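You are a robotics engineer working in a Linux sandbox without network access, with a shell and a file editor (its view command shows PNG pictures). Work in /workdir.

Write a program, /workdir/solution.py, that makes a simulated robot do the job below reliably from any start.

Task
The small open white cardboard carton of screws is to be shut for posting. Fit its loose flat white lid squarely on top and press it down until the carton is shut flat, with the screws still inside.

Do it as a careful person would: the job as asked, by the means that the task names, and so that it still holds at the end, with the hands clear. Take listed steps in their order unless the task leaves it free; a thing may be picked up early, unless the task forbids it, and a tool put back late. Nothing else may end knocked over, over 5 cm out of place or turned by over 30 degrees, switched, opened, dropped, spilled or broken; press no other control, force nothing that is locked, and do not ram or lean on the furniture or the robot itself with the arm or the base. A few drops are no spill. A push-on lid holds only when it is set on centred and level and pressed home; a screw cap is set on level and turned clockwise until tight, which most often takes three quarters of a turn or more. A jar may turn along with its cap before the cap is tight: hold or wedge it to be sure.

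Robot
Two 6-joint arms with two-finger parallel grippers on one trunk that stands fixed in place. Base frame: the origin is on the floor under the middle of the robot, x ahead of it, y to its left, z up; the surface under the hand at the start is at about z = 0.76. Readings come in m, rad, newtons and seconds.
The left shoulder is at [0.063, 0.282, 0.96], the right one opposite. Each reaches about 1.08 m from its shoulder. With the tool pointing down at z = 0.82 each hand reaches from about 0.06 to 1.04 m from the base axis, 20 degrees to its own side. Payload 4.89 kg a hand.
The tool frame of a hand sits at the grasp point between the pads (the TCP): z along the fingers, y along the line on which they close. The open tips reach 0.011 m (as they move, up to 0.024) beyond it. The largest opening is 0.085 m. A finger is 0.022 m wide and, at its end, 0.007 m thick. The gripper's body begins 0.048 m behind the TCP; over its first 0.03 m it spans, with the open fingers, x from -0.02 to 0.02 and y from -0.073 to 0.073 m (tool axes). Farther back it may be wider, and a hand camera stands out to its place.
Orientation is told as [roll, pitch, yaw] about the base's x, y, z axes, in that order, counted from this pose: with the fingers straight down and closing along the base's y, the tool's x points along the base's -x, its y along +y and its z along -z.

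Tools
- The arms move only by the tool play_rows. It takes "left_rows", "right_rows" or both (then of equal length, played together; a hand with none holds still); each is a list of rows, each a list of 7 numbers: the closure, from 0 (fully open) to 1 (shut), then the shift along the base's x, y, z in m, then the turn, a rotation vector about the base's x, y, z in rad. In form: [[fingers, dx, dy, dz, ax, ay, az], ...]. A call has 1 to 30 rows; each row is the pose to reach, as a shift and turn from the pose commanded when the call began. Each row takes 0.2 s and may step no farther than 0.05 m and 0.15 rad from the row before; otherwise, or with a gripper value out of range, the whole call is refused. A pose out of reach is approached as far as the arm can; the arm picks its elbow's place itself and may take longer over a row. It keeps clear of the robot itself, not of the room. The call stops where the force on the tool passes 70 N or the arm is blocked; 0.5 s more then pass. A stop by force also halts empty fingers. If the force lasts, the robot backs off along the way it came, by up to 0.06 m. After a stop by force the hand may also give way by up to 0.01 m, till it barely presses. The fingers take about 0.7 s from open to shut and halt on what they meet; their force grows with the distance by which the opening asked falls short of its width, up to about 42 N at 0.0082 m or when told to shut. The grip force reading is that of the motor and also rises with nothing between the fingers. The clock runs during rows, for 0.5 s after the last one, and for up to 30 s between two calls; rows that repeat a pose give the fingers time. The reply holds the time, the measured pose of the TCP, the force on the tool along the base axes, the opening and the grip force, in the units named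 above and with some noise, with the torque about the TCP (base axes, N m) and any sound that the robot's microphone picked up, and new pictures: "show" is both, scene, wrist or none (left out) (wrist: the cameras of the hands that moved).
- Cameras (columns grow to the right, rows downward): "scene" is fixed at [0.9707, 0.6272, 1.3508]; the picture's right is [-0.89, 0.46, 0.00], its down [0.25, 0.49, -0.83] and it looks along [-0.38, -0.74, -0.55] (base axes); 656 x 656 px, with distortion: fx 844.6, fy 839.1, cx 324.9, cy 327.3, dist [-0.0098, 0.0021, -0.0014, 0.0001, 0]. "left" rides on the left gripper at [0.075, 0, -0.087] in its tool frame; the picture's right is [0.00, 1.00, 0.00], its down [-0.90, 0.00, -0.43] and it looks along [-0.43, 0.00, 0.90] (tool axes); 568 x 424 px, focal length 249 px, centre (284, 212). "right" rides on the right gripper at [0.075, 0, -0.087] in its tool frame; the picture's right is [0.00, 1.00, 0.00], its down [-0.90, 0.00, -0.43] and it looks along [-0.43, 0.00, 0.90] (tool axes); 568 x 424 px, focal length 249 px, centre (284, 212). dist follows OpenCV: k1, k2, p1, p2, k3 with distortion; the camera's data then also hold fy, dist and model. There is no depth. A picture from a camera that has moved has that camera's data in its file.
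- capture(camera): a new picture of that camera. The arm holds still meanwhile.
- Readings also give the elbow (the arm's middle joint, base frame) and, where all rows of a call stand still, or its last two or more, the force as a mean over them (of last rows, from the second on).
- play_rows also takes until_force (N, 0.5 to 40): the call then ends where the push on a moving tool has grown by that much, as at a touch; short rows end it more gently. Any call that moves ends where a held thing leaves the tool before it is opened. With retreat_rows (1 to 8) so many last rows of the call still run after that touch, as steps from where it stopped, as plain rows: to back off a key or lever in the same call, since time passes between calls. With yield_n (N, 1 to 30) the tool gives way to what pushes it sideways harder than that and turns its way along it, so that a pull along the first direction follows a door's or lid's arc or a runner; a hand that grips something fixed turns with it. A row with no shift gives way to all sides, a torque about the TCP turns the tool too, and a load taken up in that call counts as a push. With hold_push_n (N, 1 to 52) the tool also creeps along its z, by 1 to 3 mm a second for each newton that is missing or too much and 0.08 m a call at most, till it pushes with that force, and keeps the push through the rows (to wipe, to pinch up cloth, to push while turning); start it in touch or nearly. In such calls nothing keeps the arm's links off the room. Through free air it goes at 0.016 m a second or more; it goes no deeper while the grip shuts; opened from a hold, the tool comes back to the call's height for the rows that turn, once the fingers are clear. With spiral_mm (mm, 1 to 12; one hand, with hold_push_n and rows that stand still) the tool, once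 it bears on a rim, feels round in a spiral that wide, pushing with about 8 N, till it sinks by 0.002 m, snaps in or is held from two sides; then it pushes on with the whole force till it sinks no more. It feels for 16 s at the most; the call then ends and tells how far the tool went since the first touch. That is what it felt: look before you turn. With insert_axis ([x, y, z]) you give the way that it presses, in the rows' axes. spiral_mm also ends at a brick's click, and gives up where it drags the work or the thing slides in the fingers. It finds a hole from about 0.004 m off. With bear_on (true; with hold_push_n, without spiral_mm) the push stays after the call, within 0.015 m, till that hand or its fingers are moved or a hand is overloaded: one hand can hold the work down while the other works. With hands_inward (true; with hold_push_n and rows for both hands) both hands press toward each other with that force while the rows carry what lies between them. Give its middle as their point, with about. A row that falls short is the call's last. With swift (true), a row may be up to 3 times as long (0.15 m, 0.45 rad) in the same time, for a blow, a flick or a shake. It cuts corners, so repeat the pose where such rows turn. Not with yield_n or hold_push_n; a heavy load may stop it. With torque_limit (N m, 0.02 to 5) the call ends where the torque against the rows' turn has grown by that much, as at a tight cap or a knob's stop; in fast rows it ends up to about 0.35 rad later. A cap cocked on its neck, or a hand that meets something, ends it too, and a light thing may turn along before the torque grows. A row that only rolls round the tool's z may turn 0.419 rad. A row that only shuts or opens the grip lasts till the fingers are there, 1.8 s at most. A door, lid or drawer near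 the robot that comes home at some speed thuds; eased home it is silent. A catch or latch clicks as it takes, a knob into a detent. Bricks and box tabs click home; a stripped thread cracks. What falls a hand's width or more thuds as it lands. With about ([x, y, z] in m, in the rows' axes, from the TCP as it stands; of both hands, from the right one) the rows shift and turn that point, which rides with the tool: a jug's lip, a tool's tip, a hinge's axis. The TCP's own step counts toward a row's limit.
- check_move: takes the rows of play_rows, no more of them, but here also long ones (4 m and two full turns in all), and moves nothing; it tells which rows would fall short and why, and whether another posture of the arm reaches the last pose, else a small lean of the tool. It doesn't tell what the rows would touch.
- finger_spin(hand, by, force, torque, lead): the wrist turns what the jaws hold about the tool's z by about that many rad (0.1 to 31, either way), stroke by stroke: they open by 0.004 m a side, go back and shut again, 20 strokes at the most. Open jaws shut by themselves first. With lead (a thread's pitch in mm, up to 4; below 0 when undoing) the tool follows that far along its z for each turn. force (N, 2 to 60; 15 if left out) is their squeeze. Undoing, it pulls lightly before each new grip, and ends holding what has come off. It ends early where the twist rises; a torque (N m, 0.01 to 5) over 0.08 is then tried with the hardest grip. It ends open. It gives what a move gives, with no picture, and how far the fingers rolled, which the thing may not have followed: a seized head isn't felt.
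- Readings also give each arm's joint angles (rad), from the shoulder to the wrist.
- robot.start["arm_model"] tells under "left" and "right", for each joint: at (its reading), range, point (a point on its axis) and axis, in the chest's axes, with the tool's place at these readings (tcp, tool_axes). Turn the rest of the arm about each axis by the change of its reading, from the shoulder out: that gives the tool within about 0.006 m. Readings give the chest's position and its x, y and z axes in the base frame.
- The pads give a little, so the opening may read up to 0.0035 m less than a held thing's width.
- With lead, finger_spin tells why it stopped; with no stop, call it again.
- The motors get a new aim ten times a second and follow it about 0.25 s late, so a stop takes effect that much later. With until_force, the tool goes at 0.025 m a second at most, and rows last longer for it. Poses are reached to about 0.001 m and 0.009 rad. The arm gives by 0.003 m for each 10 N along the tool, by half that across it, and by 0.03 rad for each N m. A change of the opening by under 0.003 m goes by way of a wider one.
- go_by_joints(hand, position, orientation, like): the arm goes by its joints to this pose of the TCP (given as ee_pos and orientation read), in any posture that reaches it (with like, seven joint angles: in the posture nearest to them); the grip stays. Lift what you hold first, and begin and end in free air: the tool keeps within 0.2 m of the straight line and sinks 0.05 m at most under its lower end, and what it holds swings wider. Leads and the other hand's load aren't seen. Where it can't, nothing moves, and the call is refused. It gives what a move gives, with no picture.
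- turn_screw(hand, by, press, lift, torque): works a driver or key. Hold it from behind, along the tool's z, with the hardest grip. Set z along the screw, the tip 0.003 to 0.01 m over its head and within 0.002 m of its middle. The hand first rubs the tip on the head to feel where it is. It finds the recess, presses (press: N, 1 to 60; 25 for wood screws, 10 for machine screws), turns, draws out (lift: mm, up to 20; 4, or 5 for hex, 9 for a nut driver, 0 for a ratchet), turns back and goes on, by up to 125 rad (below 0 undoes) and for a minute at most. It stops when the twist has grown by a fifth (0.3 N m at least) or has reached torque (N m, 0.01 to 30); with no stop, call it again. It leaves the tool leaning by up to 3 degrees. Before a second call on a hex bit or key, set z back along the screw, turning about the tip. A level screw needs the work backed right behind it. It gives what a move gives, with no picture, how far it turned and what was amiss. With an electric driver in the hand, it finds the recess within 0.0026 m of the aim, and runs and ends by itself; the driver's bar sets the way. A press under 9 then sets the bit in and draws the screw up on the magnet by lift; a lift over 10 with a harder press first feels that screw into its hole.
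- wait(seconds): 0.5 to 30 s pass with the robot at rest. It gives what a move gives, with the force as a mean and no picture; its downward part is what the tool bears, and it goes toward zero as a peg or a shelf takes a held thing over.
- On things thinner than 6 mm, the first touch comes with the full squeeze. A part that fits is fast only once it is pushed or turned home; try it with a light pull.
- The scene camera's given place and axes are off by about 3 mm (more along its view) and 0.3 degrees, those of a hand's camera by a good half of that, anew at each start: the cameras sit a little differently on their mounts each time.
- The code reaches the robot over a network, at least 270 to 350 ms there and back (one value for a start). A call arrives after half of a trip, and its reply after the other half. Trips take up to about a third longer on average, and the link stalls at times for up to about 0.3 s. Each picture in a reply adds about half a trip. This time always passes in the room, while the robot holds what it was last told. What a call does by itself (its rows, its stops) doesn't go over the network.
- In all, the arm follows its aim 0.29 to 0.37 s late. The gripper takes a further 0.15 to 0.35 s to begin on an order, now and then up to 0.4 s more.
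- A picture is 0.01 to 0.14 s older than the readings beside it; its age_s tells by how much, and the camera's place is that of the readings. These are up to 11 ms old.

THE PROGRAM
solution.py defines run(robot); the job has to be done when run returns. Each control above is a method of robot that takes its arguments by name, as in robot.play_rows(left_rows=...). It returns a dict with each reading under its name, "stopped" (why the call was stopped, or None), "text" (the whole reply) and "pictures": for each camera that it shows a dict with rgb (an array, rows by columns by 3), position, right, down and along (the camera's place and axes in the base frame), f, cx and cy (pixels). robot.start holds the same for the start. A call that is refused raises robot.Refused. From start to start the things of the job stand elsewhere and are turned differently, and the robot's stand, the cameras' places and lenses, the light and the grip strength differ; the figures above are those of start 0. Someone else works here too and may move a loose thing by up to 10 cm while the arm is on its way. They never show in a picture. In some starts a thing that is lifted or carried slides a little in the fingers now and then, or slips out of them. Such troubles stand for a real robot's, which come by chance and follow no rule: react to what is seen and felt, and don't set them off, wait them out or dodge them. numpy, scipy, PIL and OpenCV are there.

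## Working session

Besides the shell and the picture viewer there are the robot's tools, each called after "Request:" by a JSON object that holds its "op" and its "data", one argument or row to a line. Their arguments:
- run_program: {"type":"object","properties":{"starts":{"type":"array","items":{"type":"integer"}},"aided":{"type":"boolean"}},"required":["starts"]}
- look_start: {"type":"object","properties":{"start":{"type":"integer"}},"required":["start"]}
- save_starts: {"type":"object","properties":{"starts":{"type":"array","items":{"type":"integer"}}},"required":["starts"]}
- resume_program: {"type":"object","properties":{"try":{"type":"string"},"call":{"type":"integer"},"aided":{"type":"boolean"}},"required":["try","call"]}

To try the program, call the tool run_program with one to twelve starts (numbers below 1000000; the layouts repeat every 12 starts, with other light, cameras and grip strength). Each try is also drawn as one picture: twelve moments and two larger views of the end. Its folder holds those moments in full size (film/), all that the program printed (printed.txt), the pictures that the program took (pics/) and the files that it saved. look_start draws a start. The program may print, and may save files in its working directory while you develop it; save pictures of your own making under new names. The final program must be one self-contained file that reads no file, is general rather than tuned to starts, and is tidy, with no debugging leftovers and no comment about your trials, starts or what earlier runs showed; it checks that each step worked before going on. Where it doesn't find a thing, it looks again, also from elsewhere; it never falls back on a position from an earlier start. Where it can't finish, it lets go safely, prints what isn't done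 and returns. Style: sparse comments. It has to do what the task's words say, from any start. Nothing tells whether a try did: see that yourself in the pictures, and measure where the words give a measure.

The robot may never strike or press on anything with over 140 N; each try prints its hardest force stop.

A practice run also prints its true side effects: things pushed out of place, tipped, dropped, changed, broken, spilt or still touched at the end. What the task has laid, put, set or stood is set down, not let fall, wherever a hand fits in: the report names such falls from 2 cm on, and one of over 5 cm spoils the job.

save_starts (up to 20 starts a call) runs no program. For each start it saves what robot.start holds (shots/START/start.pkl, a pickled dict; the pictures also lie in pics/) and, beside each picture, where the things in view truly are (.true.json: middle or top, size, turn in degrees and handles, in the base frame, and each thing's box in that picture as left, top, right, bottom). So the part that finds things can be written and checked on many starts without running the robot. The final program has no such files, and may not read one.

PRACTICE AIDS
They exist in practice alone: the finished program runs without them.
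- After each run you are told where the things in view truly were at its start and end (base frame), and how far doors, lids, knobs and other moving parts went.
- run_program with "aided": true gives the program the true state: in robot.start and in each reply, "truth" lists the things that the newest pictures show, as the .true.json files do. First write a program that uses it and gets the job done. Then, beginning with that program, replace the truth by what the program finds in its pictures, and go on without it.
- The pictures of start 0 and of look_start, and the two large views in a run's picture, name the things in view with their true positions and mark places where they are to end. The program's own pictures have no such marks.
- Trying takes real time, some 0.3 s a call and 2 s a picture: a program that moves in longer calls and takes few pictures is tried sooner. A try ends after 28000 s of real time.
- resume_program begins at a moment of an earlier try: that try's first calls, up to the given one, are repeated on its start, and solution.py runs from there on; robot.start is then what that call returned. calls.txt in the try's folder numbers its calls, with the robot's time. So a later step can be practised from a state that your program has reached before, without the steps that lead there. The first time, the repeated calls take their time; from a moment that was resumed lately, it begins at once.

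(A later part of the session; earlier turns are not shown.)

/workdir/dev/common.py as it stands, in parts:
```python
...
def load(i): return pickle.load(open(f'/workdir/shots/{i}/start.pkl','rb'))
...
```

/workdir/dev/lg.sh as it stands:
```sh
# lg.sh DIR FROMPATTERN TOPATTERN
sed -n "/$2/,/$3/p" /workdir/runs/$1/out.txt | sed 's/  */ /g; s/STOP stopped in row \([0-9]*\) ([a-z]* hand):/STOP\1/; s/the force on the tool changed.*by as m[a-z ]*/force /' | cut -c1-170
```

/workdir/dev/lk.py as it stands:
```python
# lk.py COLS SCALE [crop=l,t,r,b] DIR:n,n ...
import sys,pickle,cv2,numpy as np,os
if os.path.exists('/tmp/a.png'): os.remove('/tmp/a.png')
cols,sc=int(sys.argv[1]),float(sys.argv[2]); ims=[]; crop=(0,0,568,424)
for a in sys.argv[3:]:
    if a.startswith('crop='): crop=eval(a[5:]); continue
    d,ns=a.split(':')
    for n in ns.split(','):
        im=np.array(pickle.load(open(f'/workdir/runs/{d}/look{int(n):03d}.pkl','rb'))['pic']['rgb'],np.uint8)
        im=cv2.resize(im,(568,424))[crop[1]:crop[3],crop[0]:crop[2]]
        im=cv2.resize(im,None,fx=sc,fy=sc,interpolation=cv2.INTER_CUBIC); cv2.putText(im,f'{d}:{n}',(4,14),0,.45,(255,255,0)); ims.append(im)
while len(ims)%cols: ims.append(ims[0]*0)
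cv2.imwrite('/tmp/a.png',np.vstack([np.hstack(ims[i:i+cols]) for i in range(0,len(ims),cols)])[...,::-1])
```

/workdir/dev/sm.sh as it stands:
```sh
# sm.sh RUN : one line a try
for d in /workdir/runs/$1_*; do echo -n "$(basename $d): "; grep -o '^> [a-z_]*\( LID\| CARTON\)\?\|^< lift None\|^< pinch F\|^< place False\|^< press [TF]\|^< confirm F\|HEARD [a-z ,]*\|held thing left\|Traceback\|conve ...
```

```bash
cd /workdir/dev; bash sm.sh 020; ls /workdir/runs | grep 020; bash lg.sh 020_start11 "> scenario" "zzzz" | grep -v "^ [0-9]* t" | head -120
```

```text
020_start11: l l c ? shift convey False scenario l c ? fetch shift l c ? fetch shift l c pinch lift place held thing left convey False place False lay_aside l ? pinch lift place l press press F pinch lift place l press press F pinch lift place l press press T put_back shift l ? 
020_start121: l l c ? shift scenario l c 
020_start127: l l c ? shift scenario l c 
020_start130: l l c ? shift scenario l c ? fetch shift l c ? fetch shift held thing left convey False l c ? fetch shift l c pinch lift held thing left lift None lay_aside l c ? pinch lift held thing left lift None lay_aside l c pinch lift place l ? pinch lift lift None lay_aside held thing left convey False l ? press HEARD snap press T put_back shift l ? 
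020_start11
020_start121
020_start127
020_start130
> scenario
> find LID <L 0.7904,-0.0802 r0.0 y90.0 t0.0 s1.00 v1.00>
 31 look right C[1.011, -0.007, 0.768]y118.0 L[0.79, -0.08, 0.761]y-90.0
 = search (<L 0.7903,-0.0801 r0.0 y90.0 t0.0 s1.00 v1.00>)
< find <L 0.7903,-0.0801 r0.0 y90.0 t0.0 s1.00 v1.00>
> find CARTON <C 1.0008,-0.0130 r0.0 y117.3 t0.0 s0.98 v1.00>
 33 look right C[1.011, -0.007, 0.768]y118.0 L[0.79, -0.08, 0.761]y-90.0
 = search (<C 1.0093,-0.0072 r0.0 y118.1 t0.0 s1.00 v1.00> <C 0.9548,0.1160 r0.0 y174.1 t0.0 s0.73 v1.00>)
> confirm <C 1.0093,-0.0072 r0.0 y118.1 t0.0 s1.00 v1.00>
 35 look right C[1.011, -0.007, 0.768]y118.0 L[0.79, -0.08, 0.761]y-90.0
< confirm True
< find <C 1.0093,-0.0072 r0.0 y118.1 t0.0 s1.00 v1.00>
> fetch
> shift <C 1.0093,-0.0072 r0.0 y118.1 t0.0 s1.00 v1.00> G(right h28 t48 k0 [-0.005 0.029 -0.01 ] w0.002 False) [0.8 0.02 0.776] -0.4905
< shift <C 1.0093,-0.0071 r0.0 y118.1 t0.0 s1.00 v1.00>
< fetch None
> find LID <L 0.7903,-0.0801 r0.0 y90.0 t0.0 s1.00 v1.00>
 44 look right C[0.957, -0.041, 0.768]y118.0 L[0.79, -0.08, 0.761]y-90.0
 = search (<L 0.7904,-0.0800 r0.0 y90.1 t0.0 s1.00 v1.00>)
< find <L 0.7904,-0.0800 r0.0 y90.1 t0.0 s1.00 v1.00>
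> find CARTON <C 1.0093,-0.0071 r0.0 y118.1 t0.0 s1.00 v1.00>
 46 look right C[0.957, -0.041, 0.768]y118.0 L[0.79, -0.08, 0.761]y-90.0
 = search (<C 0.9554,-0.0412 r0.0 y118.0 t0.0 s1.00 v1.00> <C 0.9468,-0.0370 r0.0 y28.1 t0.0 s0.84 v1.00> <C 0.9549,0.1162 r0.0 y174.1 t0.0 s0.77 v1.00> <C 0.9902,0.1126 
 48 look right C[0.957, -0.041, 0.768]y118.0 L[0.79, -0.08, 0.761]y-90.0
 = search (<C 0.9559,-0.0413 r0.0 y117.8 t0.0 s1.00 v1.00> <C 0.9469,-0.0376 r0.0 y28.2 t0.0 s0.73 v1.00>)
> confirm <C 0.9559,-0.0413 r0.0 y117.8 t0.0 s1.00 v1.00>
 50 look right C[0.957, -0.041, 0.768]y118.0 L[0.79, -0.08, 0.761]y-90.0
< confirm True
< find <C 0.9559,-0.0413 r0.0 y117.8 t0.0 s1.00 v1.00>
> fetch
> shift <C 0.9559,-0.0413 r0.0 y117.8 t0.0 s1.00 v1.00> G(right h28 t45 k0 [-0.007 0.029 -0.01 ] w0.002 False) [0.8 0.02 0.776] -0.485
 = convey True
< shift <C 0.8005,0.0201 r0.0 y117.8 t0.0 s1.00 v1.00>
< fetch None
> find LID <L 0.7904,-0.0800 r0.0 y90.1 t0.0 s1.00 v1.00>
 62 look right C[0.801, 0.02, 0.768]y90.0 L[0.79, -0.08, 0.761]y-90.0
 = search (<L 0.7903,-0.0803 r0.0 y90.1 t0.0 s1.00 v1.00>)
< find <L 0.7903,-0.0803 r0.0 y90.1 t0.0 s1.00 v1.00>
> find CARTON <C 0.8005,0.0201 r0.0 y117.8 t0.0 s1.00 v1.00>
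 64 look right C[0.801, 0.02, 0.768]y90.0 L[0.79, -0.08, 0.761]y-90.0
 = search (<C 0.8001,0.0200 r0.0 y89.6 t0.0 s1.00 v1.00>)
< find <C 0.8001,0.0200 r0.0 y89.6 t0.0 s1.00 v1.00>
> pinch 0
 67 look right C[0.801, 0.02, 0.768]y90.0 L[0.79, -0.08, 0.761]y-90.0
< pinch True
> lift
 76 look right C[0.801, 0.02, 0.768]y90.0 L[0.79, -0.08, 0.786]y-90.0
 = held <L 0.7904,-0.0811 r25.2 y89.6 t0.3 s1.00 v0.67>
< lift <L 0.7904,-0.0811 r25.2 y89.6 t0.3 s1.00 v0.67>
> place <L 0.7904,-0.0811 r25.2 y89.6 t0.3 s1.00 v0.67>
 = convey False
 78 look right C[0.801, 0.02, 0.768]y90.0 L[0.797, 0.015, 0.777]y-90.0
 = held None
< place False
> lay_aside
< lay_aside None
> find LID <L 0.7979,0.0186 r0.0 y90.1 t0.0 s1.00 v1.00>
 82 look right C[0.801, 0.02, 0.768]y90.0 L[0.797, 0.015, 0.777]y-90.0
 = search (<L 0.7980,0.0146 r15.2 y90.0 t5.3 s0.98 v1.00> <L 0.7980,0.0146 r15.2 y90.0 t5.3 s0.98 v1.00> <L 0.7980,0.0146 r15.2 y90.0 t5.3 s0.98 v1.00> <L 0.7974,0.0147 r
> confirm <L 0.7980,0.0146 r15.2 y90.0 t5.3 s0.98 v1.00>
 84 look right C[0.801, 0.02, 0.768]y90.0 L[0.797, 0.015, 0.777]y-90.0
< confirm True
< find <L 0.7980,0.0146 r15.2 y90.0 t5.3 s0.98 v1.00>
> pinch 1
 87 look right C[0.801, 0.02, 0.768]y90.0 L[0.797, 0.015, 0.777]y-90.0
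< pinch True
> lift
 92 look right C[0.801, 0.015, 0.768]y90.0 L[0.798, 0.014, 0.787]y-90.0
 = held <L 0.7986,0.0144 r24.6 y90.0 t0.8 s1.00 v0.59>
< lift <L 0.7986,0.0144 r24.6 y90.0 t0.8 s1.00 v0.59>
> place <L 0.7986,0.0144 r24.6 y90.0 t0.8 s1.00 v0.59>
 = convey True
 96 look right C[0.801, 0.015, 0.768]y90.0 L[0.816, 0.02, 0.788]y-90.0
 = held <L 0.8164,0.0196 r25.3 y89.6 t1.0 s1.00 v0.59>
 = fit <C 0.8009,0.0215 r0.0 y90.2 t0.0 s0.79 v0.38>
 100 look right C[0.801, 0.015, 0.768]y90.0 L[0.801, 0.022, 0.788]y-90.0
 = held <L 0.8011,0.0220 r25.5 y89.9 t1.0 s1.00 v0.58>
< place True
> find LID <L 0.8011,0.0220 r25.5 y89.9 t1.0 s1.00 v0.58>
 105 look right C[0.801, 0.015, 0.768]y90.0 L[0.801, 0.022, 0.777]y-89.0
 = search (<L 0.8011,0.0218 r16.0 y90.6 t0.0 s1.00 v1.00>)
< find <L 0.8011,0.0218 r16.0 y90.6 t0.0 s1.00 v1.00>
> press
< press False
> pinch 0
 114 look right C[0.801, 0.014, 0.768]y90.0 L[0.802, 0.022, 0.777]y-89.0
< pinch True
> lift
 121 look right C[0.802, 0.014, 0.768]y91.0 L[0.802, 0.022, 0.784]y-89.0
 = held <L 0.8022,0.0226 r23.0 y90.8 t0.6 s1.00 v0.67>
< lift <L 0.8022,0.0226 r23.0 y90.8 t0.6 s1.00 v0.67>
> place <L 0.8022,0.0226 r23.0 y90.8 t0.6 s1.00 v0.67>
 = convey True
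 127 look right C[0.802, 0.014, 0.768]y91.0 L[0.8, 0.005, 0.786]y-90.0
 = held <L 0.8005,0.0053 r25.1 y90.3 t0.6 s1.00 v0.67>
 = fit <C 0.8029,0.0196 r0.0 y90.2 t0.0 s0.77 v0.34>
 132 look right C[0.802, 0.014, 0.768]y91.0 L[0.802, 0.019, 0.786]y-90.0t1
 = held <L 0.8020,0.0193 r24.9 y90.3 t1.3 s1.00 v0.67>
< place True
> find LID <L 0.8020,0.0193 r24.9 y90.3 t1.3 s1.00 v0.67>
 137 look right C[0.802, 0.014, 0.768]y91.0 L[0.803, 0.019, 0.777]y-90.0
 = search (<L 0.8029,0.0191 r16.0 y90.2 t0.0 s1.00 v1.00>)
< find <L 0.8029,0.0191 r16.0 y90.2 t0.0 s1.00 v1.00>
> press
< press False
> pinch 0
 146 look right C[0.802, 0.014, 0.768]y90.0 L[0.804, 0.019, 0.777]y-90.0
< pinch True
> lift
 153 look right C[0.803, 0.014, 0.768]y91.0 L[0.804, 0.02, 0.784]y-89.0
 = held <L 0.8040,0.0198 r23.3 y90.6 t0.3 s1.00 v0.67>
< lift <L 0.8040,0.0198 r23.3 y90.6 t0.3 s1.00 v0.67>
> place <L 0.8040,0.0198 r23.3 y90.6 t0.3 s1.00 v0.67>
 = convey True
 157 look right C[0.803, 0.014, 0.768]y91.0 L[0.802, 0.003, 0.786]y-90.0
 = held <L 0.8028,0.0034 r24.8 y90.2 t0.4 s1.00 v0.66>
 = fit <C 0.8037,0.0194 r0.0 y91.0 t0.0 s0.77 v0.34>
 161 look right C[0.803, 0.014, 0.768]y91.0 L[0.804, 0.019, 0.787]y-89.0
 = held <L 0.8038,0.0192 r25.7 y91.2 t0.3 s1.00 v0.67>
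< place True
```

```bash
cd /workdir/dev; bash lg.sh 020_start11 "> put_back" "zzzz" | head -60; grep -h "= fit <C" /workdir/runs/017_*/out.txt /workdir/runs/016_*/out.txt /workdir/runs/020_*/out.txt | awk '{print $(NF-1),$NF}' | tr '\n' ' '
```

```text
> put_back
> shift <L 0.8035,0.0190 r16.0 y91.2 t0.0 s1.00 v1.00> G(right h1 t20 k0 [-0.014 0. -0.01 ] w0.062 False) [ 0.9559 -0.0413 0.7768] 0.4638
 172 t348 r [0.8028 0.0178 0.8784] [-0.2 0.5 -0.1] w 0.0 g 28.9 F (-0.5 0.2 -0.6) 
 173 t349 r [0.7598 0.018 0.8785] [ 0.1 -20.1 1.4] w 0.0781 g 0.0 F (0.8 -0.2 -0.3) 
 174 t354 r [0.7866 0.0176 0.8055] [ 0.1 -20. 1.5] w 0.0781 g 0.1 F (-0.4 0.8 -1.4) 
 175 t356 r [0.793 0.0176 0.787 ] [ 0.1 -20. 1.5] w 0.0781 g 0.1 F (0.0 -0.2 0.2) 
 176 t358 r [0.7929 0.0177 0.7878] [ 0. -20. 1.5] w 0.0618 g 13.8 F (0.3 -0.1 0.9) 
 177 t360 r [0.7867 0.0178 0.8051] [ 0.1 -20. 1.5] w 0.0618 g 13.5 F (0.0 0.3 0.0) 
 178 t369 r [ 0.9408 -0.0488 0.8046] [ 0. -19.7 28. ] w 0.0618 g 14.9 F (0.6 0.0 -0.3) 
 = convey True
 179 t371 r [ 0.9467 -0.0458 0.7901] [ 0. -19.7 28. ] w 0.0618 g 14.5 F (-0.1 0.9 0.1) 
 180 t373 r [ 0.9467 -0.0458 0.7837] [ 0. -19.7 28. ] w 0.0618 g 14.6 F (-1.1 0.0 0.0) STOP6 force 
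 181 t375 r [ 0.9465 -0.0447 0.7833] [ 0.2 -19.7 28. ] w 0.0715 g 0.0 F (0.9 3.1 -0.9) 
< shift <L 0.9549,-0.0402 r16.0 y91.2 t0.0 s1.00 v1.00>
> find LID <L 0.9549,-0.0402 r16.0 y91.2 t0.0 s1.00 v1.00>
 182 t378 r [ 0.8708 -0.0632 0.88 ] [ 0. -19.7 28. ] w 0.0721 g 0.1 F (0.4 0.4 -0.7) 
 183 t380 r [ 0.857 -0.0404 0.8805] [ 0. -18. -0.3] w 0.0845 g 0.0 F (0.2 -0.7 0.1) 
 184 look right C[0.803, 0.018, 0.768]y91.0 L[0.956, -0.04, 0.761]y-62.0
 = search (<L 0.9564,-0.0405 r0.0 y117.6 t0.0 s1.00 v1.00>)
> confirm <L 0.9564,-0.0405 r0.0 y117.6 t0.0 s1.00 v1.00>
 185 t382 r [ 0.8583 -0.0912 0.8802] [ 0. -17.9 -0.3] w 0.0845 g 0.1 F (0.0 0.5 0.4) 
 186 look right C[0.803, 0.018, 0.768]y91.0 L[0.956, -0.04, 0.761]y-62.0
< confirm True
< find <L 0.9564,-0.0405 r0.0 y117.6 t0.0 s1.00 v1.00>
< put_back None
 187 t387 r [ 0.4994 -0.4206 1.0501] [ 0.2 -0.2 0. ] w 0.0845 g 0.1 F (0.5 -0.7 0.1) 
s1.00 v0.34> s1.00 v0.36> s1.00 v0.41> s1.00 v0.34> s1.00 v0.34> s1.00 v0.53> s1.00 v0.36> s1.00 v0.38> s1.00 v0.38> s1.00 v0.34> s1.00 v0.38> s0.87 v0.36> s1.00 v0.38> s1.00 v0.34> s1.00 v0.34> s0.00 v0.34> s0.00 v0.34> s0.00 v0.34> s0.00 v0.38> s0.00 v0.34> s0.04 v0.36> s0.04 v0.36> s0.00 v0.34> s0.04 v0.38> s0.00 v0.34> s0.00 v0.34> s0.00 v0.34> s0.00 v0.34> s0.00 v0.34> s0.00 v0.34> s0.00 v0.34> s0.00 v0.38> s0.04 v0.36> s0.79 v0.38> s0.77 v0.34> s0.77 v0.34> s1.00 v0.36> 
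```

```bash
cd /workdir/dev; bash lg.sh 020_start11 "> scenario" "zzzz" | sed -n 14,26p;  bash lg.sh 020_start11 " 161 look" "> put_back" | head -40
```

```text
< confirm True
< find <C 1.0093,-0.0072 r0.0 y118.1 t0.0 s1.00 v1.00>
> fetch
> shift <C 1.0093,-0.0072 r0.0 y118.1 t0.0 s1.00 v1.00> G(right h28 t48 k0 [-0.005 0.029 -0.01 ] w0.002 False) [0.8 0.02 0.776] -0.4905
 36 t71 r [ 0.8704 -0.0355 0.8793] [ -0.3 -48.3 28. ] w 0.0177 g 0.1 F (0.0 0.4 -0.7) 
 37 t73 r [ 0.8941 -0.036 0.8798] [ -0.2 -48.2 28. ] w 0.0177 g 0.2 F (0.1 -0.7 -0.2) 
 38 t78 r [0.9648 0.0016 0.8089] [ -0.2 -48.2 28. ] w 0.0177 g 0.0 F (-0.3 0.2 -0.3) 
 39 t81 r [0.9819 0.011 0.7901] [ -0.2 -48.2 28. ] w 0.0177 g 0.0 F (0.2 0.3 -0.3) 
 40 t82 r [0.9818 0.0111 0.7905] [ -0.2 -48.2 28. ] w 0.0003 g 29.6 F (-0.3 0.0 -0.7) 
 41 t84 r [0.9818 0.0111 0.7905] [ -0.2 -48.2 28. ] w 0.0141 g 0.0 F (0.1 0.6 -0.1) 
< shift <C 1.0093,-0.0071 r0.0 y118.1 t0.0 s1.00 v1.00>
< fetch None
> find LID <L 0.7903,-0.0801 r0.0 y90.0 t0.0 s1.00 v1.00>
 161 look right C[0.803, 0.014, 0.768]y91.0 L[0.804, 0.019, 0.787]y-89.0
 = held <L 0.8038,0.0192 r25.7 y91.2 t0.3 s1.00 v0.67>
 162 t320 r [0.8033 0.0185 0.7977] [ -0.1 0. -89. ] w 0.0474 g 4.4 F (0.5 -1.0 0.4) 
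 163 t322 r [0.8033 0.0185 0.7977] [ -0.1 0. -89. ] w 0.0563 g 0.1 F (-0.9 -0.2 0.4) 
< place True
> find LID <L 0.8038,0.0192 r25.7 y91.2 t0.3 s1.00 v0.67>
 164 t324 r [0.8034 0.0187 0.8778] [ -0.1 0. -89. ] w 0.0563 g 0.1 F (0.1 -0.2 0.3) 
 165 t328 r [0.8022 0.0184 0.878 ] [-0.2 0.4 -0.1] w 0.0851 g 0.1 F (0.9 0.8 -0.7) 
 166 look right C[0.803, 0.014, 0.768]y91.0 L[0.803, 0.019, 0.777]y-89.0
 = search (<L 0.8035,0.0190 r16.0 y91.2 t0.0 s1.00 v1.00>)
< find <L 0.8035,0.0190 r16.0 y91.2 t0.0 s1.00 v1.00>
> press
 167 t330 r [0.802 0.0184 0.8779] [-0.2 0.5 -0.1] w 0.0 g 29.1 F (0.6 -0.2 0.2) 
 168 t334 r [0.8019 0.0183 0.8086] [-0.2 0.4 -0.1] w 0.0 g 29.4 F (0.2 0.0 0.2) 
 169 t336 r [0.8016 0.0176 0.8021] [-0.2 0.4 -0.1] w 0.0 g 26.7 F (0.0 -0.1 1.2) STOP5 force 
 170 t340 r [0.8026 0.0185 0.8019] [-0.2 0.4 -0.1] w 0.0 g 26.5 F (0.3 -0.1 3.3) STOP12 force 
 171 t344 r [0.8035 0.019 0.8005] [ 0. -0.3 -0.2] w 0.0 g 27.5 F (-1.3 -2.1 31.6) 
< press True
> put_back
```

```bash
cd /workdir/dev; bash lg.sh 020_start127 "> scenario" "zzzz" | grep -v "^ [0-9]* t" | head -40;  bash lg.sh 020_start121 "> scenario" "zzzz" | grep -v "^ [0-9]* t" | head -24
```

```text
> scenario
> find LID <L 0.7901,-0.0805 r0.0 y90.0 t0.0 s1.00 v1.00>
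 29 look right C[1.032, -0.03, 0.768]y-88.0 L[0.79, -0.08, 0.761]y-90.0
 = search (<L 0.7899,-0.0802 r0.0 y90.0 t0.0 s1.00 v1.00>)
< find <L 0.7899,-0.0802 r0.0 y90.0 t0.0 s1.00 v1.00>
> find CARTON <C 1.0312,-0.0304 r0.0 y91.6 t0.0 s1.00 v1.00>
 31 look right C[1.032, -0.03, 0.768]y-88.0 L[0.79, -0.08, 0.761]y-90.0
 = search (<C 0.9389,0.1003 r4.8 y87.5 t4.7 s0.80 v1.00> <C 0.9892,0.1113 r0.0 y174.1 t0.0 s0.78 v1.00> <C 0.9759,0.0909 r10.3 y85.4 t1.4 s0.78 v1.00> <C 0.9894,0.1126 r-
 33 look right C[1.032, -0.03, 0.768]y-88.0
 = search (<C 0.9552,0.1236 r0.0 y174.1 t0.0 s0.75 v1.00> <C 0.9334,0.1125 r16.0 y83.3 t3.8 s0.78 v1.00> <C 0.9334,0.1125 r16.0 y83.3 t3.9 s0.78 v1.00> <C 0.9606,0.1234 r
 35 look right C[1.032, -0.03, 0.768]y-88.0
 = search (<C 0.9317,0.1158 r14.5 y83.6 t4.0 s0.80 v1.00> <C 0.9317,0.1158 r14.5 y83.6 t4.0 s0.80 v1.00> <C 0.9536,0.1249 r0.0 y173.9 t0.0 s0.73 v1.00> <C 0.9908,0.1210 r
 37 look scene C[1.032, -0.03, 0.768]y-88.0
 = search ()
 39 look right C[1.032, -0.03, 0.768]y-88.0 L[0.79, -0.08, 0.761]y-90.0
 = search (<C 0.9333,0.0973 r15.2 y83.6 t0.9 s0.89 v0.89> <C 0.9390,0.1026 r7.1 y87.6 t6.6 s0.80 v1.00> <C 0.9559,0.1174 r0.0 y174.1 t0.0 s0.88 v0.78> <C 0.9540,0.1143 r4
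 41 look right C[1.032, -0.03, 0.768]y-88.0 L[0.79, -0.08, 0.761]y-90.0
 = search (<C 0.9550,0.1234 r0.0 y174.1 t0.0 s0.73 v1.00> <C 0.9314,0.1123 r15.0 y84.3 t1.9 s0.77 v1.00> <C 0.9314,0.1123 r15.1 y84.3 t1.5 s0.77 v1.00> <C 0.9916,0.1196 r
 43 look right C[1.032, -0.03, 0.768]y-88.0
 = search (<C 0.9346,0.1154 r13.4 y83.7 t3.7 s0.80 v1.00> <C 0.9345,0.1154 r13.3 y83.7 t3.5 s0.78 v1.00> <C 0.9544,0.1248 r0.0 y174.0 t0.0 s0.73 v1.00> <C 0.9910,0.1209 r
 45 look right C[1.032, -0.03, 0.768]y-88.0 L[0.79, -0.08, 0.761]y-90.0
 = search ()
 47 look right C[1.032, -0.03, 0.768]y-88.0
 = search (<C 0.9327,0.1154 r13.9 y83.8 t2.7 s0.80 v1.00> <C 0.9289,0.1157 r13.6 y84.6 t6.3 s0.80 v1.00> <C 0.9544,0.1248 r0.0 y174.0 t0.0 s0.73 v1.00> <C 0.9915,0.1209 r
 49 look right C[1.032, -0.03, 0.768]y-88.0
 = search (<C 0.9334,0.1158 r13.3 y83.9 t0.8 s0.77 v1.00> <C 0.9334,0.1158 r13.3 y83.9 t0.7 s0.77 v1.00> <C 0.9543,0.1251 r0.0 y174.1 t0.0 s0.73 v1.00> <C 0.9910,0.1212 r
 51 look right C[1.032, -0.03, 0.768]y-88.0
 = search ()
 54 look left C[1.032, -0.03, 0.768]y-88.0
 = search (<C 0.9371,0.1297 r11.8 y81.7 t4.1 s0.79 v0.91> <C 0.9580,0.1291 r0.0 y-6.0 t0.0 s0.82 v0.77> <C 0.9515,0.1365 r9.9 y-0.9 t7.8 s0.93 v0.70> <C 0.9482,0.1398 r14
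 57 look right C[1.032, -0.03, 0.768]y-88.0 L[0.79, -0.08, 0.761]y-90.0
 = search ()
 59 look right C[1.032, -0.03, 0.768]y-88.0 L[0.79, -0.08, 0.761]y-90.0
 = search ()
 61 look right C[1.032, -0.03, 0.768]y-88.0 L[0.79, -0.08, 0.761]y-90.0
 = search (<C 0.9522,0.1249 r0.0 y-5.9 t0.0 s0.73 v1.00> <C 0.9223,0.1156 r18.2 y83.9 t1.4 s0.77 v1.00> <C 0.9223,0.1156 r18.2 y83.9 t1.5 s0.77 v1.00> <C 0.9572,0.1248 r-
 63 look right C[1.032, -0.03, 0.768]y-88.0
 = search (<C 0.9546,0.1248 r0.0 y174.1 t0.0 s0.75 v1.00> <C 0.9314,0.1151 r16.1 y83.6 t3.6 s0.78 v1.00> <C 0.9283,0.1153 r15.6 y84.4 t4.6 s0.77 v1.00> <C 0.9583,0.1250 r
 65 look right C[1.032, -0.03, 0.768]y-88.0
 = search ()
> scenario
> find LID <L 0.8400,-0.0805 r0.0 y90.0 t0.0 s1.00 v1.00>
 33 look right C[1.082, -0.022, 0.768]y-3.0 L[0.84, -0.08, 0.761]y-90.0
 = search (<L 0.8401,-0.0806 r0.0 y90.1 t0.0 s1.00 v1.00>)
< find <L 0.8401,-0.0806 r0.0 y90.1 t0.0 s1.00 v1.00>
> find CARTON <C 1.0624,-0.0201 r0.0 y177.2 t0.0 s0.98 v1.00>
 35 look right C[1.082, -0.022, 0.768]y-3.0 L[0.84, -0.08, 0.761]y-90.0
 = search (<C 0.9673,0.0900 r15.4 y81.9 t2.4 s0.83 v1.00> <C 0.9746,0.0950 r10.0 y84.9 t1.0 s0.81 v1.00> <C 0.9989,0.1146 r0.0 y174.2 t0.0 s0.75 v1.00> <C 1.0023,0.1185 r
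 37 look right C[1.082, -0.022, 0.768]y-3.0 L[0.84, -0.08, 0.761]y-90.0
 = search (<C 1.0029,0.1227 r0.0 y174.0 t0.0 s0.75 v1.00> <C 0.9757,0.1104 r15.2 y84.7 t2.5 s0.78 v1.00> <C 0.9758,0.1104 r15.2 y84.7 t2.4 s0.78 v1.00> <C 1.0069,0.1234 r
 39 look right C[1.082, -0.022, 0.768]y-3.0
 = search (<C 0.9750,0.1149 r13.8 y83.8 t1.9 s0.78 v1.00> <C 0.9750,0.1149 r13.8 y83.8 t1.9 s0.78 v1.00> <C 1.0088,0.1242 r-2.7 y173.0 t5.0 s0.75 v1.00>)
 41 look scene C[1.082, -0.022, 0.768]y-3.0
 = search (<C 1.0110,0.1312 r0.0 y174.1 t0.0 s0.77 v1.00>)
 43 look right C[1.082, -0.022, 0.768]y-3.0
 = search (<C 0.9987,0.1252 r0.0 y174.0 t0.0 s0.75 v1.00> <C 0.9723,0.1166 r12.4 y84.0 t0.5 s0.75 v1.00> <C 0.9723,0.1166 r12.4 y84.0 t0.5 s0.75 v1.00> <C 1.0065,0.1250 r
 45 look right C[1.082, -0.022, 0.768]y-3.0
 = search (<C 0.9997,0.1245 r0.0 y174.2 t0.0 s0.75 v1.00> <C 0.9741,0.1152 r13.4 y83.8 t1.9 s0.78 v1.00> <C 0.9741,0.1152 r13.3 y83.8 t1.9 s0.78 v1.00> <C 1.0055,0.1245 r
 47 look right C[1.082, -0.022, 0.768]y-3.0
 = search (<C 1.0005,0.1248 r0.0 y174.2 t0.0 s0.73 v1.00> <C 0.9752,0.1156 r13.3 y83.9 t1.4 s0.78 v1.00> <C 0.9753,0.1156 r13.3 y83.9 t1.4 s0.78 v1.00> <C 1.0094,0.1246 r
 49 look right C[1.082, -0.022, 0.768]y-3.0 L[0.84, -0.08, 0.761]y-90.0
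 = search (<C 1.0027,0.1173 r0.0 y-5.4 t0.0 s0.94 v0.55> <C 1.0797,-0.0214 r0.0 y176.7 t0.0 s0.83 v1.00> <C 0.9940,0.1041 r0.0 y83.9 t0.0 s0.70 v0.73> <C 0.9993,0.0958 r0
 51 look right C[1.082, -0.022, 0.768]y-3.0 L[0.84, -0.08, 0.761]y-90.0
 = search (<C 0.9693,0.0908 r13.3 y82.5 t1.6 s0.81 v1.00> <C 0.9759,0.0957 r8.4 y85.5 t1.7 s0.80 v1.00> <C 0.9985,0.1142 r0.0 y174.0 t0.0 s0.75 v1.00> <C 0.9903,0.1063 r6
```

```bash
cd /workdir/dev; cat > scr.py <<'EOF'
import pickle,glob,sys
last=None
for f in sorted(glob.glob(f'/workdir/runs/{sys.argv[1]}/look*.pkl')):
    d=pickle.load(open(f,'rb'))
    s=[(tuple(t['centre'][:2]),t.get('yaw')) for t in d['truth'] or [] if 'screw' in t['name'] and 'lid' not in t['name']]
    if s!=last: print(d['call'],s)
    last=s
EOF
python3 scr.py 020_start130 | cut -c1-250 | head -30; python3 - <<'EOF'
import pickle,glob
d=pickle.load(open(sorted(glob.glob('/workdir/runs/020_start130/look*.pkl'))[8],'rb'))
print([t['name'] for t in d['truth']])
EOF
bash lg.sh 020_start130 "> shift" "> pinch" | grep -v "look\|search\|confirm" | head -70
```

```text
3 [((1.046, -0.029), 174.0), ((0.755, -0.039), None), ((0.741, -0.156), None), ((0.914, 0.017), -90.0), ((0.914, 0.029), -90.0), ((0.914, 0.041), -90.0), ((0.966, 0.017), -90.0), ((0.966, 0.029), -90.0)]
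5 [((1.046, -0.029), 174.0), ((0.741, -0.156), None)]
7 [((1.046, -0.029), 174.0), ((0.755, -0.039), None), ((0.692, -0.032), None), ((0.914, 0.017), -90.0)]
9 [((1.046, -0.029), 174.0), ((0.914, 0.017), -90.0), ((0.914, 0.029), -90.0), ((0.914, 0.041), -90.0), ((0.966, 0.017), -90.0), ((0.966, 0.029), -90.0), ((0.966, 0.041), -90.0)]
11 [((1.046, -0.029), 174.0), ((0.755, -0.039), None), ((0.692, -0.032), None), ((0.914, 0.017), -90.0), ((0.914, 0.029), -90.0), ((0.914, 0.041), -90.0), ((0.966, 0.017), -90.0), ((0.966, 0.029), -90.0), ((0.966, 0.041), -90.0)]
13 [((1.046, -0.029), 174.0), ((0.755, -0.039), None), ((0.741, -0.156), None), ((0.914, 0.017), -90.0), ((0.914, 0.029), -90.0), ((0.914, 0.041), -90.0), ((0.966, 0.017), -90.0), ((0.966, 0.029), -90.0)]
15 [((1.046, -0.029), 174.0), ((0.914, 0.041), -90.0), ((0.914, 0.029), -90.0), ((0.933, 0.26), 82.0), ((0.914, 0.017), -90.0), ((0.966, 0.041), -90.0), ((0.966, 0.029), -90.0), ((0.966, 0.017), -90.0)]
17 [((1.046, -0.029), 174.0), ((0.914, 0.041), -90.0), ((0.914, 0.029), -90.0), ((0.914, 0.017), -90.0), ((0.933, 0.26), 82.0), ((0.966, 0.041), -90.0), ((0.966, 0.029), -90.0), ((0.966, 0.017), -90.0)]
21 [((1.046, -0.029), 174.0)]
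23 [((1.046, -0.029), 174.0), ((0.914, 0.041), -90.0), ((0.914, 0.029), -90.0), ((0.933, 0.26), 82.0), ((0.914, 0.017), -90.0), ((0.966, 0.041), -90.0), ((0.966, 0.029), -90.0), ((0.966, 0.017), -90.0)]
25 [((1.046, -0.029), 174.0), ((0.914, 0.017), -90.0), ((0.914, 0.029), -90.0), ((0.914, 0.041), -90.0), ((0.966, 0.017), -90.0), ((0.966, 0.029), -90.0), ((0.966, 0.041), -90.0)]
47 [((1.071, 0.008), 174.0), ((0.755, -0.039), None), ((0.741, -0.156), None), ((0.914, 0.017), -90.0), ((0.914, 0.029), -90.0), ((0.914, 0.041), -90.0), ((0.966, 0.017), -90.0), ((0.966, 0.029), -90.0)]
49 [((1.071, 0.008), 174.0), ((0.914, 0.017), -90.0), ((0.914, 0.029), -90.0), ((0.914, 0.041), -90.0), ((0.966, 0.017), -90.0), ((0.966, 0.029), -90.0), ((0.966, 0.041), -90.0)]
60 [((1.07, 0.008), 174.0), ((0.755, -0.039), None), ((0.741, -0.156), None), ((0.914, 0.017), -90.0), ((0.914, 0.029), -90.0), ((0.914, 0.041), -90.0), ((0.966, 0.017), -90.0), ((0.966, 0.029), -90.0)]
62 [((1.07, 0.008), 174.0), ((0.914, 0.017), -90.0), ((0.914, 0.029), -90.0), ((0.914, 0.041), -90.0), ((0.966, 0.017), -90.0), ((0.966, 0.029), -90.0), ((0.966, 0.041), -90.0)]
77 [((1.038, 0.021), 170.0), ((0.755, -0.039), None), ((0.741, -0.156), None), ((0.914, 0.017), -90.0), ((0.914, 0.029), -90.0), ((0.914, 0.041), -90.0), ((0.966, 0.017), -90.0), ((0.966, 0.029), -90.0)]
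79 [((1.038, 0.021), 170.0), ((0.914, 0.029), -90.0), ((0.914, 0.041), -90.0), ((0.914, 0.017), -90.0), ((0.966, 0.029), -90.0), ((0.966, 0.041), -90.0), ((0.966, 0.017), -90.0), ((0.933, 0.26), 82.0)]
81 [((1.038, 0.021), 170.0), ((0.914, 0.017), -90.0), ((0.914, 0.029), -90.0), ((0.914, 0.041), -90.0), ((0.966, 0.017), -90.0), ((0.966, 0.029), -90.0), ((0.966, 0.041), -90.0)]
97 [((0.805, 0.07), 178.0), ((0.755, -0.039), None), ((0.741, -0.156), None), ((0.914, 0.017), -90.0), ((0.822, 0.044), -77.0), ((0.914, 0.029), -90.0), ((0.914, 0.041), -90.0), ((0.966, 0.017), -90.0)]
99 [((0.805, 0.07), 178.0), ((0.822, 0.044), -77.0), ((0.755, -0.039), None), ((0.914, 0.041), -90.0), ((0.914, 0.029), -90.0), ((0.914, 0.017), -90.0), ((0.692, -0.032), None), ((0.966, 0.029), -90.0), ((0.966, 0.017), -90.0), ((0.933, 0.26), 82.0)]
102 [((0.805, 0.07), 178.0), ((0.755, -0.039), None), ((0.914, 0.017), -90.0), ((0.822, 0.044), -77.0), ((0.914, 0.029), -90.0), ((0.914, 0.041), -90.0), ((0.966, 0.017), -90.0), ((0.966, 0.029), -90.0)]
116 [((0.805, 0.07), 178.0), ((0.755, -0.039), None), ((0.741, -0.156), None), ((0.914, 0.017), -90.0), ((0.822, 0.044), -77.0), ((0.914, 0.029), -90.0), ((0.914, 0.041), -90.0), ((0.966, 0.017), -90.0)]
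118 [((0.805, 0.07), 178.0), ((0.822, 0.044), -77.0), ((0.755, -0.039), None), ((0.914, 0.041), -90.0), ((0.914, 0.029), -90.0), ((0.914, 0.017), -90.0), ((0.692, -0.032), None), ((0.966, 0.029), -90.0), ((0.966, 0.017), -90.0), ((0.933, 0.26), 82.0)
120 [((0.805, 0.07), 178.0), ((0.755, -0.039), None), ((0.822, 0.044), -77.0), ((0.692, -0.032), None), ((0.914, 0.017), -90.0), ((0.914, 0.029), -90.0), ((0.914, 0.041), -90.0), ((0.966, 0.017), -90.0), ((0.966, 0.029), -90.0), ((0.741, -0.156), Non
123 [((0.805, 0.07), 178.0), ((0.755, -0.039), None), ((0.914, 0.017), -90.0), ((0.822, 0.044), -77.0), ((0.914, 0.029), -90.0), ((0.914, 0.041), -90.0), ((0.966, 0.017), -90.0), ((0.966, 0.029), -90.0)]
134 [((0.805, 0.07), 178.0), ((0.755, -0.039), None), ((0.741, -0.156), None), ((0.914, 0.017), -90.0), ((0.822, 0.044), -77.0), ((0.914, 0.029), -90.0), ((0.914, 0.041), -90.0), ((0.966, 0.017), -90.0)]
136 [((0.805, 0.07), 178.0), ((0.822, 0.044), -77.0), ((0.755, -0.039), None), ((0.914, 0.041), -90.0), ((0.914, 0.029), -90.0), ((0.914, 0.017), -90.0), ((0.692, -0.032), None), ((0.966, 0.029), -90.0), ((0.966, 0.017), -90.0), ((0.933, 0.26), 82.0)
139 [((0.805, 0.07), 178.0), ((0.755, -0.039), None), ((0.914, 0.017), -90.0), ((0.822, 0.044), -77.0), ((0.914, 0.029), -90.0), ((0.914, 0.041), -90.0), ((0.966, 0.017), -90.0), ((0.966, 0.029), -90.0)]
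149 [((0.805, 0.07), 178.0), ((0.822, 0.044), -77.0), ((0.914, 0.041), -90.0), ((0.914, 0.029), -90.0), ((0.914, 0.017), -90.0), ((0.755, -0.039), None), ((0.966, 0.029), -90.0), ((0.966, 0.017), -90.0), ((0.933, 0.26), 82.0)]
153 [((0.805, 0.07), 178.0), ((0.822, 0.044), -77.0), ((0.755, -0.039), None), ((0.914, 0.041), -90.0), ((0.914, 0.029), -90.0), ((0.914, 0.017), -90.0), ((0.966, 0.029), -90.0), ((0.966, 0.017), -90.0), ((0.933, 0.26), 82.0)]
['small screw carton', 'small screw', 'small screw', 'small screw', 'cross screwdriver', 'small screw', 'dust brush', 'card reader', 'small screw', 'small screw', 'blue power board', 'paste pot lid', 'board holder', 'thermal paste pot', 'solid state drive', 'soldering station switch']
> shift <C 1.0432,-0.0283 r0.0 y174.4 t0.0 s1.00 v1.00> G(left h-6 t48 k0 [-0.03 0. -0.013] w0.046 True) [1.06 0.01 0.776] 0.0
 30 t55 r [ 0.4977 -0.4204 1.0484] [ 0.2 -0.2 0. ] w 0.0854 g 0.1 F (-0.1 -0.5 0.6) 
 31 t59 l [ 0.8706 -0.0172 0.8805] [ -0.1 -47.9 -5.5] w 0.0623 g 0.1 F (1.0 0.0 0.1) 
 32 t62 l [ 0.9004 -0.0139 0.8805] [ -0.1 -47.9 -5.5] w 0.0623 g 0.2 F (0.4 0.5 0.0) 
 33 t67 l [ 0.9843 -0.0225 0.8037] [ -0.1 -47.9 -5.5] w 0.0623 g 0.0 F (0.2 -0.1 0.3) 
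 34 t70 l [ 1.004 -0.0241 0.7848] [ -0.1 -47.9 -5.5] w 0.0623 g 0.0 F (-0.8 0.1 0.7) 
 35 t72 l [ 1.0041 -0.0239 0.7848] [ -0.1 -47.9 -5.5] w 0.0451 g 13.8 F (-1.1 1.0 0.4) 
 36 t75 l [ 0.9844 -0.0218 0.8051] [ -0.1 -47.9 -5.5] w 0.0451 g 14.0 F (-0.2 -0.8 0.4) 
 37 t78 l [1.0007 0.0168 0.804 ] [ -0.1 -47.9 -5.5] w 0.0451 g 14.0 F (-0.3 0.1 -0.4) 
 = convey True
 38 t80 l [1.0207 0.0134 0.7898] [ -0.1 -47.9 -5.5] w 0.0451 g 13.7 F (0.3 -0.4 0.3) 
 39 t82 l [1.0219 0.014 0.7848] [ -0.1 -48. -5.5] w 0.0451 g 13.8 F (0.8 -0.4 -0.2) STOP4 force 
 40 t84 l [1.0219 0.014 0.7848] [ -0.1 -48. -5.5] w 0.0557 g 0.0 F (0.1 0.8 0.4) 
< shift <C 1.0603,0.0103 r0.0 y174.4 t0.0 s1.00 v1.00>
 41 t86 l [0.997 0.0154 0.785 ] [ -0.1 -48. -5.5] w 0.0557 g 0.1 F (-0.2 0.3 -0.2) 
 42 t88 l [0.9971 0.0155 0.785 ] [ -0.1 -48. -5.5] w 0.0196 g 0.0 F (0.4 -0.6 0.4) 
 43 t90 l [1.0184 0.0145 0.7864] [ -0.1 -48. -5.5] w 0.0196 g 0.2 F (-0.8 -0.4 2.0) 
 44 t93 l [0.8692 0.0252 0.8797] [ -0.1 -48. -5.5] w 0.0196 g 0.2 F (0.2 -0.4 0.3) 
> scenario
> find LID <L 0.8401,-0.0796 r0.0 y90.2 t0.0 s1.00 v1.00>
 45 t98 l [0.4998 0.4188 1.0488] [ 0. -0.2 0. ] w 0.0196 g 0.0 F (0.3 1.0 -0.1) 
 46 t102 r [ 0.8399 -0.0806 0.8754] [ 0.1 -0.2 0.1] w 0.0854 g 0.1 F (-0.2 -0.4 0.8) 
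< find <L 0.8400,-0.0799 r0.0 y90.1 t0.0 s1.00 v1.00>
> find CARTON <C 1.0603,0.0103 r0.0 y174.4 t0.0 s1.00 v1.00>
 48 t105 r [0.8618 0.0099 0.8782] [ -0.2 -35.5 0.3] w 0.0854 g 0.1 F (-0.3 0.3 -0.6) 
 50 t107 r [ 0.8549 -0.0405 0.8799] [ 0.1 -37.8 0.1] w 0.0854 g 0.0 F (0.3 0.4 0.3) 
< find <C 1.0672,0.0092 r0.0 y173.8 t0.0 s0.98 v1.00>
> fetch
> shift <C 1.0672,0.0092 r0.0 y173.8 t0.0 s0.98 v1.00> G(left h-6 t48 k0 [-0.012 0.022 -0.01 ] w0.002 False) [0.8 0.07 0.776] 0.1075
 52 t112 r [ 0.496 -0.4194 1.0492] [ 0.2 -0.3 0.2] w 0.0854 g 0.0 F (0.7 -0.3 -0.3) 
 53 t116 l [0.8715 0.0437 0.8786] [ -0.1 -47.8 -6.2] w 0.0184 g 0.1 F (-0.2 0.4 0.7) 
 54 t120 l [0.9476 0.0448 0.8815] [ -0.1 -47.9 -6.2] w 0.0184 g 0.1 F (0.3 -0.4 -0.4) 
 55 t126 l [1.0257 0.0358 0.8063] [ -0.1 -47.8 -6.2] w 0.0184 g 0.1 F (0.2 -0.4 -0.1) 
 56 t129 l [1.0451 0.0334 0.791 ] [ -0.1 -47.8 -6.2] w 0.0184 g 0.0 F (-0.1 -0.7 0.3) STOP9 force 
< shift <C 1.0672,0.0092 r0.0 y173.8 t0.0 s0.98 v1.00>
< fetch None
> find LID <L 0.8400,-0.0799 r0.0 y90.1 t0.0 s1.00 v1.00>
 57 t133 l [0.8694 0.0436 0.8798] [ -0.1 -47.9 -6.2] w 0.0184 g 0.0 F (0.3 0.3 0.4) 
 58 t137 l [0.4991 0.4221 1.0486] [ 0.2 -0.3 0.1] w 0.0184 g 0.0 F (-0.5 -0.2 0.4) 
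 59 t141 r [ 0.8387 -0.0767 0.8791] [ 0.1 -0.2 0.2] w 0.0854 g 0.1 F (0.3 0.6 0.3) 
< find <L 0.8401,-0.0799 r0.0 y90.1 t0.0 s1.00 v1.00>
> find CARTON <C 1.0672,0.0092 r0.0 y173.8 t0.0 s0.98 v1.00>
 61 t144 r [0.8544 0.0108 0.8799] [ 0. -37.9 0.3] w 0.0854 g 0.1 F (-0.4 -0.2 -0.1) 
 63 t146 r [ 0.8548 -0.0393 0.8806] [ 0.1 -38. 0.3] w 0.0854 g 0.0 F (0.3 -0.3 0.4) 
< find <C 1.0670,0.0096 r0.0 y174.2 t0.0 s0.95 v1.00>
> fetch
> shift <C 1.0670,0.0096 r0.0 y174.2 t0.0 s0.95 v1.00> G(left h-6 t48 k0 [-0.03 0. -0.013] w0.046 True) [0.8 0.07 0.776] 0.1011
 65 t151 r [ 0.499 -0.4192 1.0528] [ 0.2 -0.3 0.4] w 0.0854 g 0.0 F (0.2 -0.1 -0.3) 
 66 t156 l [0.87 0.0228 0.8788] [ 0.3 -48.2 -6. ] w 0.0623 g 0.1 F (-0.5 0.1 -0.6) 
 67 t159 l [0.925 0.023 0.8801] [ 0.3 -48.2 -6. ] w 0.0623 g 0.0 F (-0.7 -0.4 0.5) 
 68 t165 l [1.0086 0.0166 0.802 ] [ 0.3 -48.2 -6. ] w 0.0623 g 0.1 F (0.2 -0.4 1.1) 
 69 t167 l [1.0287 0.015 0.7849] [ 0.3 -48.2 -6. ] w 0.0623 g 0.0 F (-0.1 -0.1 -0.7) 
 70 t169 l [1.0286 0.0149 0.7853] [ 0.3 -48.3 -6. ] w 0.0454 g 13.4 F (-0.5 0.0 0.5) 
 71 t172 l [1.0081 0.0167 0.8027] [ 0.3 -48.3 -6. ] w 0.0454 g 14.3 F (-0.6 0.7 -0.5) 
 72 t174 l [0.9847 0.0368 0.801 ] [ 0.2 -48.4 -5.5] w 0.0414 g 0.0 F (0.1 0.4 0.1) STOP4 the held thing left the tool; the comman 
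 = convey False
 73 t176 l [0.9847 0.0365 0.8011] [ 0.2 -48.4 -5.5] w 0.0555 g 0.0 F (0.0 -0.5 -0.3) 
< shift <C 1.0231,0.0328 r0.0 y174.2 t0.0 s0.95 v1.00>
< fetch None
> find LID <L 0.8401,-0.0799 r0.0 y90.1 t0.0 s1.00 v1.00>
 74 t179 l [0.8705 0.0433 0.88 ] [ 0.2 -48.4 -5.5] w 0.0555 g 0.2 F (0.2 -0.9 -0.9) 
 75 t183 l [0.4999 0.4204 1.0508] [ 0. -0.1 -0.1] w 0.0555 g 0.1 F (0.2 -0.3 0.6) 
 76 t187 r [ 0.8401 -0.0775 0.883 ] [ 0.1 -0.2 0.4] w 0.0854 g 0.0 F (1.0 0.3 -0.7) 
< find <L 0.8402,-0.0798 r0.0 y90.3 t0.0 s1.00 v1.00>
> find CARTON <C 1.0231,0.0328 r0.0 y174.2 t0.0 s0.95 v1.00>
 78 t190 r [0.8685 0.0321 0.8837] [ -0.2 -28. 0.5] w 0.0854 g 0.1 F (1.1 -0.2 0.5) 
 80 t192 r [ 0.8686 -0.0305 0.8842] [ 0. -30.6 0.3] w 0.0854 g 0.1 F (0.6 -1.0 -0.3) 
< find <C 1.0358,0.0215 r0.0 y170.4 t0.0 s1.00 v1.00>
> fetch
> shift <C 1.0358,0.0215 r0.0 y170.4 t0.0 s1.00 v1.00> G(left h-10 t48 k0 [-0.03 0. -0.013] w0.046 True) [0.8 0.07 0.776] 0.167
```

```bash
cd /workdir/dev; bash lg.sh 020_start130 " 81 look" " 97 look" | head -30; python3 lk.py 2 1.6 020_start127:31,41 020_start121:35,49
```

```text
 81 look right C[1.038, 0.021, 0.768]y170.0 L[0.84, -0.08, 0.761]y-90.0
< confirm True
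< find <C 1.0358,0.0215 r0.0 y170.4 t0.0 s1.00 v1.00>
> fetch
> shift <C 1.0358,0.0215 r0.0 y170.4 t0.0 s1.00 v1.00> G(left h-10 t48 k0 [-0.03 0. -0.013] w0.046 True) [0.8 0.07 0.776] 0.167
 82 t198 r [ 0.5023 -0.4164 1.0545] [ 0.3 -0.3 0.5] w 0.0854 g 0.0 F (1.1 0.9 -0.7) 
 83 t202 l [0.87 0.046 0.8795] [ -0.1 -48. -9.5] w 0.0616 g 0.1 F (-0.3 -1.0 0.1) 
 84 t204 l [0.8948 0.0465 0.8803] [ -0.1 -48. -9.5] w 0.0616 g 0.1 F (0.8 -0.4 -0.3) 
 85 t209 l [0.977 0.031 0.803] [ -0.1 -48. -9.5] w 0.0616 g 0.1 F (-0.1 -0.8 -0.3) 
 86 t212 l [0.9977 0.0289 0.7862] [ -0.1 -48. -9.5] w 0.0616 g 0.1 F (-0.4 0.1 0.1) 
 87 t214 l [0.9988 0.0287 0.7862] [ -0.1 -48.1 -9.5] w 0.045 g 11.5 F (-0.3 0.9 0.4) 
 88 t216 l [0.9782 0.0317 0.8035] [ -0.1 -48. -9.5] w 0.045 g 11.1 F (0.7 0.0 -0.8) 
 89 t228 l [0.7519 0.0733 0.8043] [ -0.2 -48. -0.5] w 0.045 g 14.9 F (0.0 0.3 0.7) 
 90 t229 l [0.7417 0.0699 0.8031] [ -0.3 -48.1 0.1] w 0.045 g 14.7 F (-0.2 0.1 0.5) 
 = convey True
 91 t231 l [0.7618 0.0698 0.7894] [ -0.3 -48.1 0.1] w 0.045 g 14.8 F (0.0 0.2 2.1) 
 92 t232 l [0.7618 0.0697 0.7893] [ -0.3 -48.1 0.1] w 0.045 g 14.8 F (-0.4 0.0 1.2) STOP3 force 
 93 t234 l [0.7617 0.0698 0.7893] [ -0.2 -48. 0.1] w 0.0567 g 0.0 F (-0.1 -0.1 -0.2) 
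< shift <C 0.8003,0.0699 r0.0 y170.4 t0.0 s1.00 v1.00>
< fetch None
> find LID <L 0.8402,-0.0798 r0.0 y90.3 t0.0 s1.00 v1.00>
 94 t237 l [0.6605 0.069 0.8807] [ -0.2 -48. 0. ] w 0.0567 g 0.1 F (0.8 0.0 -0.3) 
 95 t241 l [0.5003 0.4203 1.0496] [ 0. 0. -0.2] w 0.0567 g 0.0 F (-1.1 0.5 0.0) 
 96 t245 r [ 0.8429 -0.0769 0.8817] [ 0.2 -0.2 0.5] w 0.0854 g 0.0 F (0.1 0.9 0.4) 
 97 look right C[0.805, 0.07, 0.77]y178.0t6 L[0.84, -0.08, 0.761]y-90.0
```

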